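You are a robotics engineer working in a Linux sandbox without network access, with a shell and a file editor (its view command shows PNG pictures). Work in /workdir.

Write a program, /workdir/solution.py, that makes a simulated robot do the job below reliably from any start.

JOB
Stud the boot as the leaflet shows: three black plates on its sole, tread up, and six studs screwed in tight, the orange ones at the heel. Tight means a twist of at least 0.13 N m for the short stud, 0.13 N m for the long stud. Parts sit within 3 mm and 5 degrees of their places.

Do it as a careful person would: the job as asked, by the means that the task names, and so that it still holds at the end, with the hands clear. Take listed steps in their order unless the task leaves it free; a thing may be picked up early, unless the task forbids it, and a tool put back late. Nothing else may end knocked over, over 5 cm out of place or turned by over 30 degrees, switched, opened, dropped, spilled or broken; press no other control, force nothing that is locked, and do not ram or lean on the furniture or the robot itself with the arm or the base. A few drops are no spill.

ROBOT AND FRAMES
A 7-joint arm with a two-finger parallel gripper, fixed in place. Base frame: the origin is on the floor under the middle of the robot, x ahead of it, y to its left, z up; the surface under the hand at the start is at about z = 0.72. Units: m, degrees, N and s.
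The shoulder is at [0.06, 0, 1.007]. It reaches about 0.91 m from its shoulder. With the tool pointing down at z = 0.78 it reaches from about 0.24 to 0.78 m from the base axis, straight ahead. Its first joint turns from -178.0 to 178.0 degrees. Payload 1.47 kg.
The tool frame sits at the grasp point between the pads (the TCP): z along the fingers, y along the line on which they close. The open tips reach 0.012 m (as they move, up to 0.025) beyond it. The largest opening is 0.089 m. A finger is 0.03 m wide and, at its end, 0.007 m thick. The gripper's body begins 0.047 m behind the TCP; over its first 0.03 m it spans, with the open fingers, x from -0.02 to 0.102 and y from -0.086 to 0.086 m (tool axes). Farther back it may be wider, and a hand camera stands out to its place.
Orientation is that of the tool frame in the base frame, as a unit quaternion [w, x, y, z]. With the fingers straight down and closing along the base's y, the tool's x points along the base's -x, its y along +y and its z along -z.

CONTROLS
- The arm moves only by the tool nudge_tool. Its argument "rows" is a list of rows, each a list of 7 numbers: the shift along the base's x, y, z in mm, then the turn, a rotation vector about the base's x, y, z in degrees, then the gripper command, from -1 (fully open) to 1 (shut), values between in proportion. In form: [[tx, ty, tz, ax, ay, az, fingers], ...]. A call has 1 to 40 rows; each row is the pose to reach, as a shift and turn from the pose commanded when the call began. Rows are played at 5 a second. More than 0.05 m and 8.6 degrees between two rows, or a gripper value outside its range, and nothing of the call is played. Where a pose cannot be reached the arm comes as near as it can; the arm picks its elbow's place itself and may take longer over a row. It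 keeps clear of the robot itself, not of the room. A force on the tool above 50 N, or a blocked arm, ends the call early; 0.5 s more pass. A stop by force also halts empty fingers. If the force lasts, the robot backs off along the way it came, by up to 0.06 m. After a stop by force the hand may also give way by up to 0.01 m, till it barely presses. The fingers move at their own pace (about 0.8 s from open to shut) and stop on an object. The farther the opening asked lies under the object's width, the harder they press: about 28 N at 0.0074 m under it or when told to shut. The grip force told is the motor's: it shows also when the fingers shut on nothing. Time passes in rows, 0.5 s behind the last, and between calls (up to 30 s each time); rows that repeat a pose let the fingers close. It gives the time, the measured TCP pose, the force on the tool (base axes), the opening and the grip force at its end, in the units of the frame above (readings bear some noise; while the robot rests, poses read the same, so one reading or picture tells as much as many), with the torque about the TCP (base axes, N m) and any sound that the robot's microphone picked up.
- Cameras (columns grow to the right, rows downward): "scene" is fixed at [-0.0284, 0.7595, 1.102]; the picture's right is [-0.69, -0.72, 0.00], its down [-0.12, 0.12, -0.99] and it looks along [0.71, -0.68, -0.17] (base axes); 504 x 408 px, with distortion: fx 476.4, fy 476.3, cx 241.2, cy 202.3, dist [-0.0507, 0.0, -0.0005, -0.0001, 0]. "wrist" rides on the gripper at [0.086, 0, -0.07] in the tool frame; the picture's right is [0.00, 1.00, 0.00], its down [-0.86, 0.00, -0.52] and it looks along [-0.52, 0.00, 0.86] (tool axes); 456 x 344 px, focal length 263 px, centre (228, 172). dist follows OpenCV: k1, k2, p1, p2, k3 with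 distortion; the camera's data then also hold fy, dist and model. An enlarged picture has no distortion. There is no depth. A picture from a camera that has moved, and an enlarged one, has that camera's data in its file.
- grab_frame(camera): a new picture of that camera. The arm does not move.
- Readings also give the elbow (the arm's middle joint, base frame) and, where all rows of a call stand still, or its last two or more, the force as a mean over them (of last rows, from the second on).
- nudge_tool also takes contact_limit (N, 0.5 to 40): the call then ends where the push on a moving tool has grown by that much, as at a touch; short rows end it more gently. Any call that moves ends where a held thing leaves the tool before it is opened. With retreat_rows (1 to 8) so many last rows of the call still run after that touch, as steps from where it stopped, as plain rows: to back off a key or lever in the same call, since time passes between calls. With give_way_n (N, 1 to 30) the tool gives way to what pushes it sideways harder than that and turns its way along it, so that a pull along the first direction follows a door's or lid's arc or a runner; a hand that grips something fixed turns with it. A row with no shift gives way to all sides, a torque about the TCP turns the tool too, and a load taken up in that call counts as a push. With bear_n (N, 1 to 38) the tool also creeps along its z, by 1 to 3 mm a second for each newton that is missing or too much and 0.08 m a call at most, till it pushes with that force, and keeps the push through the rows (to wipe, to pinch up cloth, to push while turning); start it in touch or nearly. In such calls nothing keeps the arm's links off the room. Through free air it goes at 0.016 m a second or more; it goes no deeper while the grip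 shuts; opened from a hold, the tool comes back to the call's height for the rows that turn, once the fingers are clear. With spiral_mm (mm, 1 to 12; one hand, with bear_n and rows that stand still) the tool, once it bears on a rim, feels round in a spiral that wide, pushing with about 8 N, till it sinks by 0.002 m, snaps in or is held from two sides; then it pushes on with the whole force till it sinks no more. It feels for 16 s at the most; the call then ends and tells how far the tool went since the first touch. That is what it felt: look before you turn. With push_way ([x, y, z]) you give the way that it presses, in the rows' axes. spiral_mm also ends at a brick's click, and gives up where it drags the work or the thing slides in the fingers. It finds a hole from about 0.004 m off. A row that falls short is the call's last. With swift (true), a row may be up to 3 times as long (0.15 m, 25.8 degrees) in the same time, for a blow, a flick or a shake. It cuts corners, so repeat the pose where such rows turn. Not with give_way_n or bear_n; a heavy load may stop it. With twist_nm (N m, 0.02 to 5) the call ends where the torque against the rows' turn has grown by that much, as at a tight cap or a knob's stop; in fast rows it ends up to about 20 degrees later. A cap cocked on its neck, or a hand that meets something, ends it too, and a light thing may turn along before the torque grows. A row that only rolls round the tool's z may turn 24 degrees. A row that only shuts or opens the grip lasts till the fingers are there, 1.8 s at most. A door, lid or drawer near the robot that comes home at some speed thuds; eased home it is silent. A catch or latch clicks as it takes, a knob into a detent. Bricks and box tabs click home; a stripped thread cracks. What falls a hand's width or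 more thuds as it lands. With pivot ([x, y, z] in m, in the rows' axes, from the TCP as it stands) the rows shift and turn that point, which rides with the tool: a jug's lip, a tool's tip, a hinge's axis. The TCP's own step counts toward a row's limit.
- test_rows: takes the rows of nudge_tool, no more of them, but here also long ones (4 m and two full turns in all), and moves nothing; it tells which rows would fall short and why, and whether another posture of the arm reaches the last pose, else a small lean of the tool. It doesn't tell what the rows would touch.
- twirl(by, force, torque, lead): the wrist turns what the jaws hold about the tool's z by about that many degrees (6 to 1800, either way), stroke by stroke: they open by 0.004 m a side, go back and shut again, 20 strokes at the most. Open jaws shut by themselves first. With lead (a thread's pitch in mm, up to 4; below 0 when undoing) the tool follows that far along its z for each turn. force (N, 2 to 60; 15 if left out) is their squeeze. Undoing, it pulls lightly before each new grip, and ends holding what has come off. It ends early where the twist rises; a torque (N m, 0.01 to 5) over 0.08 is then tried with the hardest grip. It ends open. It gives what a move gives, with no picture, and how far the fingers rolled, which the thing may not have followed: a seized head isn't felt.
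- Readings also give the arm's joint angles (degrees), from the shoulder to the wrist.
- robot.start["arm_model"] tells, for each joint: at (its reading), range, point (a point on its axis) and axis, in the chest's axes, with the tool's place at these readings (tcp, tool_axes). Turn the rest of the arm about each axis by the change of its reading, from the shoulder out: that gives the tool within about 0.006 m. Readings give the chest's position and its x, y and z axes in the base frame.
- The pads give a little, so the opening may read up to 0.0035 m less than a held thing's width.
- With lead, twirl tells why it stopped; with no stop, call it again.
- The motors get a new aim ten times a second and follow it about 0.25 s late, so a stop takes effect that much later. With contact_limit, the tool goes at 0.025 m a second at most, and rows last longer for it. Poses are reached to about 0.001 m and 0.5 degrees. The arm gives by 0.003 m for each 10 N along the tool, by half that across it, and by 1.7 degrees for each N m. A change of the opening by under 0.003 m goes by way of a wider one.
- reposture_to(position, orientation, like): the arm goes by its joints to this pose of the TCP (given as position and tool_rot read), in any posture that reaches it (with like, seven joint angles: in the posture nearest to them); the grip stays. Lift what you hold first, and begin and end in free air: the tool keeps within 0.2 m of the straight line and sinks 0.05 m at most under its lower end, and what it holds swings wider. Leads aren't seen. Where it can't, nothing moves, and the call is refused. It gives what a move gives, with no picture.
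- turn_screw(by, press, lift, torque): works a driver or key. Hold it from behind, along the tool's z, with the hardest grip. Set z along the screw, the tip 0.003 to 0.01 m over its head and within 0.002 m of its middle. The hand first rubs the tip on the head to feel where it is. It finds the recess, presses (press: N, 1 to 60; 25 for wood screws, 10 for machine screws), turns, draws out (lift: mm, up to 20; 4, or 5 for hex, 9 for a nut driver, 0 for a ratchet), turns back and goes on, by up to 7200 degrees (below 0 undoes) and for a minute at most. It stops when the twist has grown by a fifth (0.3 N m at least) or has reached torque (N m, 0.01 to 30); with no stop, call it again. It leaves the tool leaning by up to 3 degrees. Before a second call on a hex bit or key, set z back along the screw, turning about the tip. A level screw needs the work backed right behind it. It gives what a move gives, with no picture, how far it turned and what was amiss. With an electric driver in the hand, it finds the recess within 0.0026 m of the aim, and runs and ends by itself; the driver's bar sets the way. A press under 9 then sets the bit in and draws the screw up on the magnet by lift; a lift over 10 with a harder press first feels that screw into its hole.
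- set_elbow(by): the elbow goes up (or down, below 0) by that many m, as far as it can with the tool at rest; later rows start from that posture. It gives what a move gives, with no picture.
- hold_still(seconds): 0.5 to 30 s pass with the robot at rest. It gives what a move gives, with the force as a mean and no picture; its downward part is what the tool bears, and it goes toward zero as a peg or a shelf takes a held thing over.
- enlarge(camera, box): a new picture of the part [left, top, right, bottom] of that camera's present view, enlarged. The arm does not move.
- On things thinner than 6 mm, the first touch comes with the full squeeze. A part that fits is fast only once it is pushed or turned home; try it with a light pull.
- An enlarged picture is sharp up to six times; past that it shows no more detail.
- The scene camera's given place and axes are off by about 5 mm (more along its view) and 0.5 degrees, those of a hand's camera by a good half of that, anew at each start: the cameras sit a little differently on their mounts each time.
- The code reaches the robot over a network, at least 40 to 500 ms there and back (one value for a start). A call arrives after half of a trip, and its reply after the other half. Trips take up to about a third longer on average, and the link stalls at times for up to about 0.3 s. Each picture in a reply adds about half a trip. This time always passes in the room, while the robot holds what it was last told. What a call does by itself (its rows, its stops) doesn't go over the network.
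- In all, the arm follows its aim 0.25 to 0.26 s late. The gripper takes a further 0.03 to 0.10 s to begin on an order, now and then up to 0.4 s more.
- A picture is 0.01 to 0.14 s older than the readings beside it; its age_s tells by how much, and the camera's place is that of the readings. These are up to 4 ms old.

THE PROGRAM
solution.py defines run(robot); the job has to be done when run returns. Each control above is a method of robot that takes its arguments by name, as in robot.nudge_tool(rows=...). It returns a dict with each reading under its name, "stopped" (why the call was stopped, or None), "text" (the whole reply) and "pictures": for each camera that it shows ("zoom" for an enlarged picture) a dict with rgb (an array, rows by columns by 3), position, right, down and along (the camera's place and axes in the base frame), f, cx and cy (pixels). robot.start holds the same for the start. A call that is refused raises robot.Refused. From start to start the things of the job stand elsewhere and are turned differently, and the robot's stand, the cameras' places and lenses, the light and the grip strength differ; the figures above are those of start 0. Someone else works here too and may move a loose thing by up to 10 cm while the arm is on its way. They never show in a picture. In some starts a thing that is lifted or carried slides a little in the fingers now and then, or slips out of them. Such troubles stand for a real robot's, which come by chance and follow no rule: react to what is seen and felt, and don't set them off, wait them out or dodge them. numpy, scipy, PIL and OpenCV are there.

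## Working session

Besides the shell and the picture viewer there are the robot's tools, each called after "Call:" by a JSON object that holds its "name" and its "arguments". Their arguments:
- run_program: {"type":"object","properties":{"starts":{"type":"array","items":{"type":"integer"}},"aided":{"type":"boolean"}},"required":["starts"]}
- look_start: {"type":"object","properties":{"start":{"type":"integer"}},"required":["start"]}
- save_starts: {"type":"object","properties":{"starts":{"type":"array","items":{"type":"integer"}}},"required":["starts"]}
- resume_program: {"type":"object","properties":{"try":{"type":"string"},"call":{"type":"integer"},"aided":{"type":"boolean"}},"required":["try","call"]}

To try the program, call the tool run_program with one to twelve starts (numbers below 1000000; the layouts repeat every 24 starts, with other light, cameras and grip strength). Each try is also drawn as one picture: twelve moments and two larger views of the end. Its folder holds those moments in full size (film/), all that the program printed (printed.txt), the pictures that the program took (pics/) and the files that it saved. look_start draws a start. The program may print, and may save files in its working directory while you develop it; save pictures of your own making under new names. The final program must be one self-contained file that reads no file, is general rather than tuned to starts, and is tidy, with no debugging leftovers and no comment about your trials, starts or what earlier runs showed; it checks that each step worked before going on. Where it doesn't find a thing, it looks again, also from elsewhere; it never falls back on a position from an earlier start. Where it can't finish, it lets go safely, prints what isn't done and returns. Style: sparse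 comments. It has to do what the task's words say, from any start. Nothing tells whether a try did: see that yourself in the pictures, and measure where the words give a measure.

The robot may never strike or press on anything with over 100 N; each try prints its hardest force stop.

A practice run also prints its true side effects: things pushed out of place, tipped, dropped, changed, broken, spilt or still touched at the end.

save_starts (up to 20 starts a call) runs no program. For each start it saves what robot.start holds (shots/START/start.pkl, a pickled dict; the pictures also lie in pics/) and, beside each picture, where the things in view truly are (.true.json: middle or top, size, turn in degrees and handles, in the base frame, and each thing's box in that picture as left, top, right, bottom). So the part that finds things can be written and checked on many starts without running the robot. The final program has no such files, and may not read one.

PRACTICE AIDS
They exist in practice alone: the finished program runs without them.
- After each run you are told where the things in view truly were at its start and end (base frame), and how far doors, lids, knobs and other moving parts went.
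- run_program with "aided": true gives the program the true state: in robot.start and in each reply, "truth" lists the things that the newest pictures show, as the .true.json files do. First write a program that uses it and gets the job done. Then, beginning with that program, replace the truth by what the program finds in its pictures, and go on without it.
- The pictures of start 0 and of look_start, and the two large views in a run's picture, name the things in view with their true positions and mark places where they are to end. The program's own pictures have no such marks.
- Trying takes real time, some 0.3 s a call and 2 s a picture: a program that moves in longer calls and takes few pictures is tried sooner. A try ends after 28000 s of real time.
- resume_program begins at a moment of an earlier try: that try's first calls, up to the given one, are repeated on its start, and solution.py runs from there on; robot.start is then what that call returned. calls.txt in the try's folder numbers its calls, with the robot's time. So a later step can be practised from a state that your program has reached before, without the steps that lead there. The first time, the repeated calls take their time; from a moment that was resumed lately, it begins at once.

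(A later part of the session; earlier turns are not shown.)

```bash
cd /workdir; sed -n 1,620p solution.py
```

```text
"""Studs the boot: heel, ball and toe plate, then the long and the short studs."""
import contextlib
import functools
import itertools
from dataclasses import dataclass

import cv2
import numpy as np
from scipy.ndimage import median_filter
from scipy.optimize import least_squares
from scipy.spatial.transform import Rotation

MM = 0.001
X, Y, Z = np.eye(3)
FULL_OPEN = 0.089

# The workstation in the boot's frame: y toward the heel, z up from the table.
TABLE_Z = 0.72
MAT, RISER, BLOCK_TOP, SOLE, PLATE_TOP, RING = 0.011, 0.021, 0.023, 0.177, 0.185, 0.1839
BOARD = np.array([0.145, 0.34])
HOLES = np.array([[x, y, BLOCK_TOP] for x in (-0.05, 0.012, 0.074) for y in (-0.272, -0.21)])
SOCKETS = np.array([[mid + side * half, y, RING] for mid, half, y in (
    (-0.0002, 0.0215, 0.1022), (-0.0002, 0.02405, -0.0181), (-0.0026, 0.028, -0.0685)) for side in (-1, 1)])

SHANK, SHANK_R, HEX_HEIGHT, HEX_FLAT = 0.006, 0.003, 0.009, 0.0085


class Failed(Exception):
    """A step that did not work. The weight tells how little a new attempt promises."""

    def __init__(self, what, weight=1):
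        super().__init__(what)
        self.weight = weight


def unit(v):
    v = np.asarray(v, float)
    return v / np.maximum(np.linalg.norm(v, axis=-1, keepdims=True), 1e-12)


def turn(degrees):
    return Rotation.from_rotvec(np.array(degrees, float), degrees=True).as_matrix()


def turn_of(R):
    return Rotation.from_matrix(np.array(R)).as_rotvec(degrees=True)


def heading(degrees):
    a = np.radians(degrees)
    return np.stack([np.cos(a), np.sin(a), 0 * a], -1)


def bearing(v):
    return np.degrees(np.arctan2(v[..., 1], v[..., 0]))


def angle(a, b):
    return np.degrees(np.arccos(np.clip(unit(a) @ unit(b), -1, 1)))


def wrap(degrees):
    return (degrees + 180) % 360 - 180


def hand(yaw, lean=0.0):
    """Tool axes: the camera's side faces `yaw`, and the fingers lean that way from straight down."""
    return turn(np.multiply.outer(yaw, Z)) @ turn(np.multiply.outer(lean, -Y)) @ np.diag([1.0, -1.0, -1.0])


@dataclass(eq=False)
class Pose:
    """A position and axes, or a stack of them."""

    p: np.ndarray
    R: np.ndarray

    def __matmul__(self, other):
        if isinstance(other, Pose):
            return Pose(self @ other.p, self.R @ other.R)
        return self.p + (self.R @ np.asarray(other)[..., None])[..., 0]

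    def __getitem__(self, index):
        return Pose(self.p[index], self.R[index])

    def inv(self):
        back = np.swapaxes(self.R, -1, -2)
        return Pose(-(back @ self.p[..., None])[..., 0], back)

    def shifted(self, by):
        p = self.p + by
        return Pose(p, np.broadcast_to(self.R, p.shape + (3,)))

    def turned(self, degrees, about=None):
        Q, about = turn(degrees), self.p if about is None else about
        return Pose(about + Q @ (self.p - about), Q @ self.R)

    def gap(self, other):
        """Distance and angle to another pose."""
        return np.linalg.norm(other.p - self.p), np.linalg.norm(turn_of(other.R @ self.R.T))


def stacked(poses):
    return Pose(np.array([pose.p for pose in poses]), np.array([pose.R for pose in poses]))


def tip_reach(width):
    """How far the fingertips stand beyond the TCP at this opening."""
    return np.sqrt(0.055 ** 2 - (width / 2 - 0.009035) ** 2) - 0.03004


def hand_boxes(width, play=0.0):
    """The hand as boxes (low, high corner) in the tool frame, fingertips first. Fingers sweep `play` outward."""
    y, tip = width / 2 + play, tip_reach(width)
    paired = [((-0.016, width / 2, tip - 0.041), (0.016, y + 0.007, tip)),
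              ((-0.009, y + 0.007, tip - 0.042), (0.009, y + 0.013, tip - 0.009)),
              ((-0.015, y + 0.003, tip - 0.066), (0.015, y + 0.021, tip - 0.040)),
              ((-0.007, y + 0.015, tip - 0.072), (0.007, y + 0.034, tip - 0.050)),
              ((-0.007, 0.045, -0.085), (0.007, 0.057 + 0.67 * y, tip - 0.062))]
    boxes = [box for lo, hi in paired
             for box in ((lo, hi), ((lo[0], -hi[1], lo[2]), (hi[0], -lo[1], hi[2])))]
    boxes += [((-0.026, -0.051, -0.08), (0.026, 0.051, -0.047)),
              ((-0.037, -0.051, -0.16), (0.037, 0.051, -0.08)),
              ((-0.045, -0.048, -0.29), (0.045, 0.048, -0.16)),
              ((-0.059, -0.018, -0.122), (-0.034, 0.018, -0.083)),
              ((0.072, -0.017, -0.104), (0.11, 0.017, -0.066)),
              ((0.035, -0.006, -0.13), (0.075, 0.006, -0.092))]
    return np.array(boxes)


def corners(box):
    return np.array(list(itertools.product(*np.transpose(box))))


class View:
    """A picture of the wrist camera. `eye` is the camera's pose in the tool frame."""

    def __init__(self, picture, tool, width, eye):
        self.rgb = picture["rgb"].astype(np.float32)
        self.size = np.array(self.rgb.shape[1::-1])
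        self.f, self.centre = picture["f"], np.array([picture["cx"], picture["cy"]]) - 0.5
        self.tool, self.camera = tool, tool @ eye
        self.hidden = np.zeros(self.rgb.shape[:2], np.uint8)
        self.hide(tool, hand_boxes(width)[:8])
        self.field = None

    def hide(self, frame, boxes):
        for box in boxes:
            outline = cv2.convexHull(self.pixel(frame @ corners(box)).round().astype(np.int32))
            cv2.fillConvexPoly(self.hidden, outline, 1)

    def pixel(self, points):
        d = (np.asarray(points) - self.camera.p) @ self.camera.R
        return self.centre + self.f * d[..., :2] / np.maximum(d[..., 2:], 0.01)

    def on_level(self, pixels, z):
        xy = (np.asarray(pixels, float) - self.centre) / self.f
        ray = np.concatenate([xy, np.ones_like(xy[..., :1])], -1) @ self.camera.R.T
        return self.camera.p + ray * (z - self.camera.p[2]) / ray[..., 2:]

    def scale(self, point):
        """Pixels per metre at a point."""
        return self.f / ((point - self.camera.p) @ self.camera.R[:, 2])

    def sample(self, image, pixels):
        flat = np.asarray(pixels, np.float32).reshape(-1, pixels.shape[-2], 2)
        out = cv2.remap(image, flat, None, cv2.INTER_LINEAR, borderMode=cv2.BORDER_REPLICATE)
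        return out.reshape(pixels.shape[:-1] + image.shape[2:])

    def shows(self, pixels):
        inside = ((pixels > 1) & (pixels < self.size - 2)).all(-1)
        u, v = np.moveaxis(np.clip(pixels, 0, self.size - 1).astype(int), -1, 0)
        return inside & (self.hidden[v, u] == 0)

    def plan(self, middle, half, step, axes=np.eye(3)):
        """The level through `middle` seen from straight above: colours, points and where it shows."""
        xs, ys = (np.arange(-round(h / step), round(h / step) + 1) * step for h in np.broadcast_to(half, 2))
        points = middle + np.stack(np.meshgrid(xs, ys, [0.0], indexing="ij"), -1)[:, :, 0] @ axes.T
        pixels = self.pixel(points)
        return self.sample(self.rgb, pixels), points, self.shows(pixels)

    def edges(self):
        """Edge direction as a doubled angle; its length nears 1 at a crisp edge and stays low in soft shadows."""
        if self.field is None:
            image = cv2.GaussianBlur(np.log(self.rgb + 25), (0, 0), 0.8)
            gx, gy = (cv2.Sobel(image, cv2.CV_32F, *d, scale=1 / 8) for d in ((1, 0), (0, 1)))
            xx, yy, xy = (gx * gx).mean(2), (gy * gy).mean(2), (gx * gy).mean(2)
            power = xx + yy + 1e-12
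            smooth = (gx * cv2.GaussianBlur(gx, (0, 0), 2.0) + gy * cv2.GaussianBlur(gy, (0, 0), 2.0)).mean(2)
            crisp = np.clip(2.2 * (1 - smooth / power), 0, 1)
            floor = max(6 * np.median(power), 1e-4)
            self.field = np.dstack([xx - yy, 2 * xy]) * (crisp / (power + floor))[..., None]
        return self.field


def blueness(rgb):
    return (rgb[..., 2] - rgb[..., 0]) / (rgb[..., 2] + rgb[..., 0] + 10)


def find_board(view):
    """The blue board's pose (either end may be the heel's) and whether all of it shows."""
    below = np.append(view.camera.p[:2], TABLE_Z + MAT)
    rgb, points, shows = view.plan(below, 0.7, 0.003)
    mask = cv2.morphologyEx(((blueness(rgb) > 0.02) & shows).astype(np.uint8), cv2.MORPH_OPEN, np.ones((3, 3)))
    _, labels, stats, _ = cv2.connectedComponentsWithStats(mask)
    best = None
    for k in np.nonzero(stats[1:, 4] * 0.003 ** 2 > 0.02)[0] + 1:
        middle, sides, yaw = cv2.minAreaRect(points[labels == k][:, :2].astype(np.float32))
        misfit = np.abs(np.sort(sides) - 2 * BOARD + 0.008).max()
        if best is None or misfit < best[0]:
            best = misfit, Pose(np.append(middle, TABLE_Z), turn((yaw + 90 * (sides[0] > sides[1])) * Z))
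    return (None, False) if best is None else (best[1], best[0] < 0.025)


def ring_match(view, middle, half, step):
    """How well each point of a level matches the brass rim of a socket."""
    pad = round(0.008 / step)
    rgb, points, shows = view.plan(middle, np.add(half, pad * step), step)
    hue = (rgb[..., 1] - rgb[..., 2]) / (np.abs(rgb[..., 0] - rgb[..., 2]) + 10)
    brown = blueness(rgb) < -0.3
    hue = np.clip(hue - np.median(hue[brown] if brown.any() else hue), 0, 0.14) * (blueness(rgb) < -0.15)
    radius = np.hypot(*np.mgrid[-pad:pad + 1, -pad:pad + 1]) * step
    rim = np.clip((0.0058 - radius) / 0.0004 + 0.5, 0, 1) * np.clip((radius - 0.0032) / 0.0004 + 0.5, 0, 1)
    match = cv2.matchTemplate(hue.astype(np.float32), rim.astype(np.float32), cv2.TM_CCOEFF_NORMED)
    whole = cv2.erode(shows.astype(np.uint8), (radius < 0.007).astype(np.uint8))[pad:-pad, pad:-pad]
    return np.nan_to_num(match) * whole, points[pad:-pad, pad:-pad]


def find_ring(view, near, within=0.008):
    """The middle of a socket's rim on the level of `near`, or None."""
    step = 0.0002
    match, points = ring_match(view, near, within, step)
    i, j = np.unravel_index(match.argmax(), match.shape)
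    if match[i, j] < 0.55 or not (0 < i < len(match) - 1 and 0 < j < len(match) - 1):
        return None
    lines = match[i - 1:i + 2, j], match[i, j - 1:j + 2]
    if min(map(min, lines)) <= 0:
        return None
    return points[i, j] + step * np.array([(a - c) / (2 * (a + c - 2 * b) - 1e-9) for a, b, c in lines] + [0])


def find_boot(view, board):
    """The boot's frame from the pattern of its sockets, or None."""
    step = 0.0005
    match, _ = ring_match(view, board.p + RING * Z, 0.15, step)
    match = cv2.dilate(match, np.ones((5, 5)))
    shifts = np.stack(np.mgrid[-60:61, -60:61], -1).reshape(-1, 1, 2)
    best = 0.45, None
    for yaw in np.add.outer([0, 180], np.arange(-5, 5.1, 0.5)).ravel():
        R = turn(yaw * Z) @ board.R
        cells = shifts + np.round((SOCKETS @ R.T)[:, :2] / step).astype(int) + len(match) // 2
        score = match[cells[..., 0], cells[..., 1]].mean(1)
        if score.max() > best[0]:
            best = score.max(), Pose(board.p + np.append(shifts[score.argmax(), 0] * step, 0), R)
    return best[1]


def calibrate(views, eye, boot):
    """Fits the camera's pose on the hand and the boot's frame to the sockets in several views."""
    sightings = []
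    for view in views:
        rings = [(k, find_ring(view, socket, 0.009)) for k, socket in enumerate(boot @ SOCKETS)]
        rings = [(k, view.pixel(ring)) for k, ring in rings if ring is not None]
        if len(rings) >= 3:
            sightings.append((view, *map(np.array, zip(*rings))))
    if len(sightings) < 4:
        raise Failed("the sockets show in too few views")

    def mounted(x):
        return eye @ Pose(x[:3] * MM, turn(x[3:6]))

    def frame(x):
        return Pose(boot.p + x[6:9] * MM, turn(x[9] * Z) @ boot.R)

    def residuals(x):
        out = [x[:3] / 3, x[3:6] / 0.3, x[10:] / 0.15]
        for (view, which, pixels), wobble in zip(sightings, x[10:].reshape(-1, 3)):
            view.camera = view.tool.shifted(wobble * MM) @ mounted(x)
            error = view.pixel(frame(x) @ SOCKETS[which]) - pixels
            out.append(error.ravel() / view.scale(frame(x) @ (RING * Z)) / 0.0001)
        return np.concatenate(out)

    fit = least_squares(residuals, np.zeros(10 + 3 * len(sightings)), loss="soft_l1", f_scale=2)
    if np.median(np.abs(fit.fun[6:])) > 3:
        raise Failed("the views of the sockets do not agree")
    return mounted(fit.x), frame(fit.x)


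def circle(radius, z, middle=(0.0, 0.0), span=(0, 360), spacing=0.0012):
    """Points on an arc about the z axis, and the steps between them."""
    n = max(3, round(radius * np.radians(span[1] - span[0]) / spacing))
    a = np.radians(span[0] + (np.arange(n) + 0.5) / n * (span[1] - span[0]))
    points = np.stack([middle[0] + radius * np.cos(a), middle[1] + radius * np.sin(a), np.full(n, z)], 1)
    return points, np.stack([-np.sin(a), np.cos(a), 0 * a], 1) * radius * (a[1] - a[0])


def line(start, end, spacing=0.0012):
    along = np.subtract(end, start)
    n = max(2, round(np.linalg.norm(along) / spacing))
    return start + np.outer((np.arange(n) + 0.5) / n, along), np.tile(along / n, (n, 1))


def joined(curves):
    return tuple(np.concatenate(part) for part in zip(*curves))


class Shape:
    """A part's model. Subclasses give its edges, its solid and the ways it can rest."""

    DEPTHS = np.array([0.8, 1.6, 2.6, 4, 6, 8.5, 11.5, 15, 19]) * MM

    def outline(self, view, pose):
        """The edges that a camera sees: points (own frame), pixels, normals in the picture, lengths (m)."""
        eye = pose.inv() @ view.camera.p
        points, steps = self.edges(eye)
        behind = self.solid(points[:, None] + unit(eye - points)[:, None] * self.DEPTHS[:, None]).any(1)
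        points, steps = points[~behind], steps[~behind]
        pixels = view.pixel(pose @ points)
        along = view.pixel(pose @ (points + steps)) - pixels
        return points, pixels, unit(along[:, ::-1] * [-1, 1]), np.linalg.norm(along, axis=1) / view.scale(pose.p)

    def resting(self, xy, R, level):
        """The pose with these axes whose middle is over xy and whose lowest point is on a level."""
        shift = np.append(np.asarray(xy)[:2] - (R @ self.middle)[:2], level - (self.hull @ R[2]).min())
        return Pose(shift, R)

    def twins(self, pose):
        """The poses in which the part looks the same."""
        return [Pose(pose.p, pose.R @ turn(a * Z)) for a in range(0, 360, self.symmetry)]

    def like(self, pose, other):
        return min(self.twins(pose), key=lambda twin: twin.gap(other)[1])


class Stud(Shape):
    """Origin in the middle of the hexagon's underside, z toward the dome, x across flats."""

    symmetry = 60

    def __init__(self, name, top, tip_radius, orange, lying, tilts):
        self.name, self.top, self.orange, self.lying, self.tilts = name, top, orange, lying, (0, lying, *tilts, 180)
        self.middle = np.array([0, 0, (top - SHANK) / 2])
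        self.cones = ((-SHANK + 0.0005, SHANK_R, 0, SHANK_R), (HEX_HEIGHT, 0.0081, top - 0.0006, tip_radius))
        corner = [HEX_FLAT / np.cos(np.pi / 6) * heading(30 + 60 * k) for k in range(7)]
        sides = [line(a + up * Z, b + up * Z) for a, b in zip(corner, corner[1:]) for up in (0, HEX_HEIGHT)]
        sides += [line(a, a + HEX_HEIGHT * Z) for a in corner[:6]]
        rims = [circle(r, z) for z0, r0, z1, r1 in self.cones for z, r in ((z0, r0), (z1, r1))]
        self.fixed = joined(sides + rims)
        ends = [circle(SHANK_R - 0.0005, -SHANK)[0], circle(tip_radius - 0.001, top)[0]]
        self.hull = np.concatenate([self.fixed[0], *ends, corner, corner + HEX_HEIGHT * Z])
        self.flats = np.array([heading(60 * k) for k in range(3)])

    def edges(self, eye):
        curves = [self.fixed]
        for z0, r0, z1, r1 in self.cones:
            cosine = (r0 + (eye[2] - z0) * (r1 - r0) / (z1 - z0)) / (np.hypot(*eye[:2]) + 1e-9)
            for side in (-1, 1) if abs(cosine) < 1 else ():
                out = heading(bearing(eye) + side * np.degrees(np.arccos(cosine)))
                curves.append(line(r0 * out + z0 * Z, r1 * out + z1 * Z))
        return joined(curves)

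    def solid(self, points, skin=0.0001):
        z, radius = points[..., 2], np.hypot(points[..., 0], points[..., 1])
        inside = (np.abs(points @ self.flats.T).max(-1) < HEX_FLAT - skin) & (z > skin) & (z < HEX_HEIGHT - skin)
        for z0, r0, z1, r1 in self.cones:
            inside |= (z > z0 + skin) & (z < z1 - skin) & (radius < r0 + (z - z0) * (r1 - r0) / (z1 - z0) - skin)
        return inside

    def rests(self, propped):
        """Groups of axes in which the stud can lie, freely or propped: each group is one tilt at all headings."""
        return [[turn(yaw * Z) @ turn(tilt * Y) for yaw in np.arange(0, 360 if 0 < tilt < 180 else 60, 7.5)]
                for tilt in (range(15, 180, 15) if propped else self.tilts)]


class Slab(Shape):
    """A flat part with holes. Origin in the middle of its underside; `radii` round its -y and +y corners."""

    lying = 0

    def __init__(self, name, size, radii, holes, hole_radius):
        self.name, self.radii, self.hole_radius = name, radii, hole_radius
        self.symmetry = 180 if radii[0] == radii[1] else 360
        self.half, self.top = np.array(size[:2]) / 2, size[2]
        self.place = holes.mean(0) * [1, 1, 0]
        self.holes, self.middle = (holes - self.place)[:, :2], self.top / 2 * Z
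        (x, y), curves = self.half, []
        for z in (0, self.top):
            for k, sign in enumerate(np.array([[1, 1], [-1, 1], [-1, -1], [1, -1]])):
                radius = radii[int(sign[1] > 0)]
                curves.append(circle(radius, z, sign * (self.half - radius), (90 * k, 90 * k + 90)))
            for side, radius in zip((-1, 1), radii):
                curves.append(line([radius - x, side * y, z], [x - radius, side * y, z], 0.002))
                curves.append(line([side * x, radii[0] - y, z], [side * x, y - radii[1], z], 0.002))
            curves += [circle(hole_radius, z, hole) for hole in self.holes]
        self.fixed = joined(curves)
        self.hull = self.fixed[0]

    def edges(self, eye):
        return self.fixed

    def solid(self, points, skin=0.0001):
        radius = np.where(points[..., 1] > 0, self.radii[1], self.radii[0])
        beyond = np.maximum(np.abs(points[..., :2]) - self.half + radius[..., None], 0)
        to_hole = np.linalg.norm(points[..., None, :2] - self.holes, axis=-1).min(-1)
        return ((np.linalg.norm(beyond, axis=-1) < radius - skin) & (to_hole > self.hole_radius + skin)
                & (points[..., 2] > skin) & (points[..., 2] < self.top - skin))

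    def rests(self, propped):
        tilts = [tilt * axis for tilt in (-36, -18, 18, 36) for axis in (X, Y)] + [-90 * X, 90 * X]
        return [[turn(yaw * Z) @ turn(tilt) for yaw in np.arange(0, self.symmetry, 4)]
                for tilt in (tilts if propped else [0 * X])]


PLATES = (Slab("heel plate", (0.067, 0.046, 0.008), (0.004, 0.018), SOCKETS[0:2], 0.00685),
          Slab("ball plate", (0.082, 0.038, 0.008), (0.009, 0.009), SOCKETS[2:4], 0.00685),
          Slab("toe plate", (0.092, 0.038, 0.008), (0.009, 0.009), SOCKETS[4:6], 0.00685))
BLOCK = Slab("block", (0.164, 0.101, BLOCK_TOP - MAT), (0.0005, 0.0005), HOLES, 0.00365)
LONG = Stud("long stud", 0.0217, 0.0054, True, 103, (45,))
SHORT = Stud("short stud", 0.016, 0.006, False, 90, (45, 111))
STUDS = (LONG, SHORT)


EDGE_COST = 0.3


def doubled(normals):
    return np.stack([normals[..., 0] ** 2 - normals[..., 1] ** 2, 2 * normals[..., 0] * normals[..., 1]], -1)


def agreement(view, shape, pose):
    """How much of the model's outline (mm) lies on edges, net of a cost for all of it; and the share that does."""
    _, pixels, normals, lengths = shape.outline(view, pose)
    lengths = lengths * view.shows(pixels) / MM
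    across = pixels[:, None] + normals[:, None] * np.array([-1, 0, 1])[:, None] * 0.0002 * view.scale(pose.p)
    match = (view.sample(view.edges(), across) * doubled(normals)[:, None]).sum(-1).max(1)
    return lengths @ (match - EDGE_COST), lengths @ match / max(lengths.sum(), 40)


class Sweep:
    """Scores a model at every shift on a level, from the edges of one picture."""

    BINS = 12

    def __init__(self, view, middle, within, size, step):
        self.view, self.middle, self.step, self.reach = view, middle, step, round(within / step)
        _, points, shows = view.plan(middle, within + size, step)
        field = cv2.GaussianBlur(view.edges(), (0, 0), max(0.5, 0.5 * step * view.scale(middle)))
        field = view.sample(field, view.pixel(points))
        a = np.arange(self.BINS) * 2 * np.pi / self.BINS
        maps = [cv2.dilate(field @ np.float32([c, s]), np.ones((2, 2))) for c, s in zip(np.cos(a), np.sin(a))]
        maps = (np.array(maps) - EDGE_COST / 2) * shows
        self.count = len(shows)
        self.windows = np.lib.stride_tricks.sliding_window_view(maps, (2 * self.reach + 1,) * 2, (1, 2))

    def scores(self, shape, pose):
        _, pixels, normals, lengths = shape.outline(self.view, pose)
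        cells = (self.view.on_level(pixels, self.middle[2]) - self.middle)[:, :2] / self.step
        cells = np.round(cells + 0.5).astype(int) + self.count // 2 - self.reach
        keep = ((cells >= 0) & (cells < self.windows.shape[1])).all(1)
        bins = np.round(np.arctan2(normals[:, 1], normals[:, 0]) / np.pi * self.BINS).astype(int) % self.BINS
        return np.tensordot(lengths[keep].astype(np.float32), self.windows[(bins[keep], *cells[keep].T)], 1)

    def best(self, shape, poses):
        found = []
        for pose in poses:
            scores = self.scores(shape, pose)
            cell = np.unravel_index(scores.argmax(), scores.shape)
            found.append((scores.max(), pose.shifted(np.append(np.subtract(cell, self.reach) * self.step, 0))))
        return sorted(found, key=lambda f: -f[0])


def refine(view, shape, pose, axes, slack):
    """Draws the model onto the picture's edges. `slack` is the doubt in mm and degrees along and about `axes`."""
    start, x, scale = pose, np.zeros(6), view.scale(pose.p)
    for reach in (1.5, 1.0, 0.7, 0.5, 0.4):
        points, pixels, normals, lengths = shape.outline(view, pose)
        offsets = np.linspace(-1, 1, 25) * max(reach * MM * scale, 1.5)
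        across = pixels[:, None] + normals[:, None] * offsets[:, None]
        match = (view.sample(view.edges(), across) * doubled(normals)[:, None]).sum(-1).clip(0)
        pull = match ** 4 * np.exp(-2 * np.linspace(-1, 1, 25) ** 2) + 1e-12
        error = pull @ offsets / pull.sum(1) / scale / MM
        weight = match.max(1) ** 2 * lengths / MM * view.shows(pixels) / (1 + (3 * error / reach) ** 2) / 0.6 ** 2
        world, middle = pose @ points, pose @ shape.middle
        moves = [a * MM + 0 * world for a in axes.T] + [np.radians(np.cross(a, world - middle)) for a in axes.T]
        J = np.stack([((view.pixel(world + m) - pixels) * normals).sum(1) for m in moves], 1) / scale / MM
        prior = 1 / np.square(slack)
        x += np.linalg.solve(J.T * weight @ J + np.diag(prior), J.T @ (weight * error) - prior * x)
        pose = start.turned(axes @ x[3:], start @ shape.middle).shifted(axes @ x[:3] * MM)
    return pose


def find_in_hand(view, shape, expected, downs):
    """The pose of a held part, or None. It may have slid between the pads in one of the directions `downs`."""
    stud, middle, side = isinstance(shape, Stud), expected @ shape.middle, view.tool.R[:, 1]
    across = unit(np.cross(side, middle - view.camera.p))
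    axes = np.stack([across, side, np.cross(across, side)], 1)
    rolled = [expected.turned(expected.R[:, 2] * roll) for roll in ((0, -30, -15, 15) if stud else (0,))]
    depth, spin = (0.05, 5) if stud else (2, 1)

    def score(pose):
        return agreement(view, shape, pose)[0]

    def best_of(tips, shifts, tip_slack):
        starts = [start.turned(side * tip, middle).shifted(across * shift * MM)
                  for start in rolled for tip in tips for shift in shifts]
        slack = [3, 0.3, depth, 0.7, tip_slack, spin]
        fit = max((refine(view, shape, start, axes, slack) for start in sorted(starts, key=score)[-3:]), key=score)
        return fit if stud else refine(view, shape, fit, axes, slack)

    square, tipped = best_of([0], np.arange(-6, 6.1, 0.5), 1.5), best_of(range(-24, 25, 8), range(-10, 11), 6)
    pose = tipped if score(tipped) > 1.15 * score(square) + 3 else square
    if agreement(view, shape, pose)[1] < 0.5:
        return None
    if stud:
        # A stud is too small to show its distance: a clear shift is a slide downward, a slight one is sideways.
        seen = (pose @ shape.middle - middle) @ across
        way = max((down - side * (down @ side) for down in downs), key=lambda down: seen * down @ across)
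        if abs(seen) < 0.0007 or np.sign(seen) * way @ across < 0.3:
            way = view.tool.R[:, 0]
        pose = pose.shifted(seen * (way / (way @ across) - across))
    return pose


NEAREST = 0.24


@dataclass(eq=False)
class Sighting:
    shape: Shape
    pose: Pose
    eye: np.ndarray = None
    share: float = 1.0

    @property
    def middle(self):
        return self.pose @ self.shape.middle

    @property
    def tilt(self):
        return angle(self.pose.R[:, 2], Z)

    def overlaps(self, other):
        return (self.shape in STUDS) == (other.shape in STUDS) and np.linalg.norm(self.middle - other.middle) < 0.012


def box_distance(points, boxes):
    """Signed distance from each point to each box."""
    beyond = np.abs(points[..., None, :] - boxes.mean(1)) - np.diff(boxes, axis=1)[:, 0] / 2
    return np.linalg.norm(beyond.clip(0), axis=-1) + beyond.max(-1).clip(max=0)


class Station:
    """What stands on the table, as boxes in the boot's frame."""

    BOOT = np.array([((-0.052, -0.11, 0.025), (0.052, 0.142, SOLE)),
                     ((-0.042, -0.128, 0.115), (0.038, -0.11, SOLE)),
                     ((-0.03, -0.141, 0.125), (0.026, -0.128, SOLE)),
                     ((-0.059, 0.04, 0.025), (0.059, 0.066, SOLE + 0.002))])
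    RINGS = SOCKETS[:, None] + np.array([(-0.006, -0.006, SOLE - RING), (0.006, 0.006, 0)])
    LAST = np.array([((-0.06, -0.126, 0), (0.06, 0.125, 0.025))])
    RISERS = np.array([((x - 0.013, y - 0.025, 0), (x + 0.013, y + 0.025, RISER))
                       for x, y in ((-0.075, 0.24), (0.005, 0.2445), (0.085, 0.238))])
    LEAFLET = np.array([((0.15 + 0.4 * z, 0.02, z), (0.4, 0.56, z + 0.04)) for z in np.arange(0, 0.27, 0.04)])
    ROOM = np.array([((-0.4, -1.2, 0), (0.5, -0.465, 0.065)),
                     ((0.34, -1.2, 0), (0.6, 0.6, 1.2)),
                     ((0.17, -1.2, 0.6), (0.6, 0.6, 1.2))])

    def __init__(self, boot):
        self.boot, self.parts = boot, []
        self.block = boot @ Pose(BLOCK.place + MAT * Z, np.eye(3))

    def box_of(self, shape, pose):
        points = (self.boot.inv() @ pose) @ shape.hull
        return np.array([points.min(0), points.max(0)])

    def floors(self):
        return np.array([((-0.42, -1.2, -0.1), (0.5, 0.6, 0)), ((*-BOARD, 0), (*BOARD, MAT)),
                         self.box_of(BLOCK, self.block), *self.LAST, *self.RISERS])

    def obstacles(self, but=None):
        parts = [self.box_of(part.shape, part.pose) for part in self.parts if part is not but]
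        fixed = self.floors(), self.BOOT, self.RINGS, self.LEAFLET, self.ROOM
        return np.concatenate([*fixed, np.reshape(parts, (-1, 2, 3))])

    def holes(self):
        return self.block @ np.c_[BLOCK.holes, np.full(6, BLOCK.top)]

    def seat(self, plate):
        return self.boot @ Pose(plate.place + SOLE * Z, np.eye(3))

    def level(self, height):
        return self.boot.p[2] + height

    def bears(self, shape, pose, level):
        """Whether a part with this pose would rest on that level, and not in something or in the air."""
        points = (self.boot.inv() @ pose) @ shape.hull
        if level > self.level(SOLE - 0.01):
            return box_distance(points.mean(0) * [1, 1, 0] + SOLE * Z, self.BOOT).min() < MM
        if isinstance(shape, Stud) and abs(level - self.level(BLOCK_TOP - SHANK)) < MM:
            return pose.R[2, 2] > 0.95 and np.linalg.norm(self.holes() - pose.p, axis=1).min() < 0.003
        gap = box_distance(points, self.floors()).min()
        return -0.002 < gap < (0.001 if isinstance(shape, Stud) else RISER - MAT + MM)

    def levels(self, shape, near):
        if near[2] > self.level(SOLE - 0.05):
            return self.level(np.array([SOLE, PLATE_TOP]))
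        return self.level(np.array([0, MAT, BLOCK_TOP, BLOCK_TOP - SHANK if isinstance(shape, Stud) else RISER]))


def colour_fits(view, shape, pose):
    """Plates are dark, long studs are orange and short ones are not."""
    pixels = view.pixel(pose @ (shape.hull[shape.hull[:, 2] > 0] * [0.6, 0.6, 0.9]))
    rgb = view.sample(view.rgb, pixels)[view.shows(pixels)]
    if shape in PLATES:
        return (rgb.max(1) < 0.8 * np.percentile(view.rgb[::8, ::8].max(2), 80)).sum() > 0.4 * len(rgb)
    return shape.orange == ((rgb[:, 0] > 1.55 * rgb[:, 1] + 5).sum() > 0.4 * len(rgb))


def plain_side_shows(view, plate, pose):
    """Whether the face on top in this pose is in view and lacks the tread's ribs, which lie 8 mm apart."""
```

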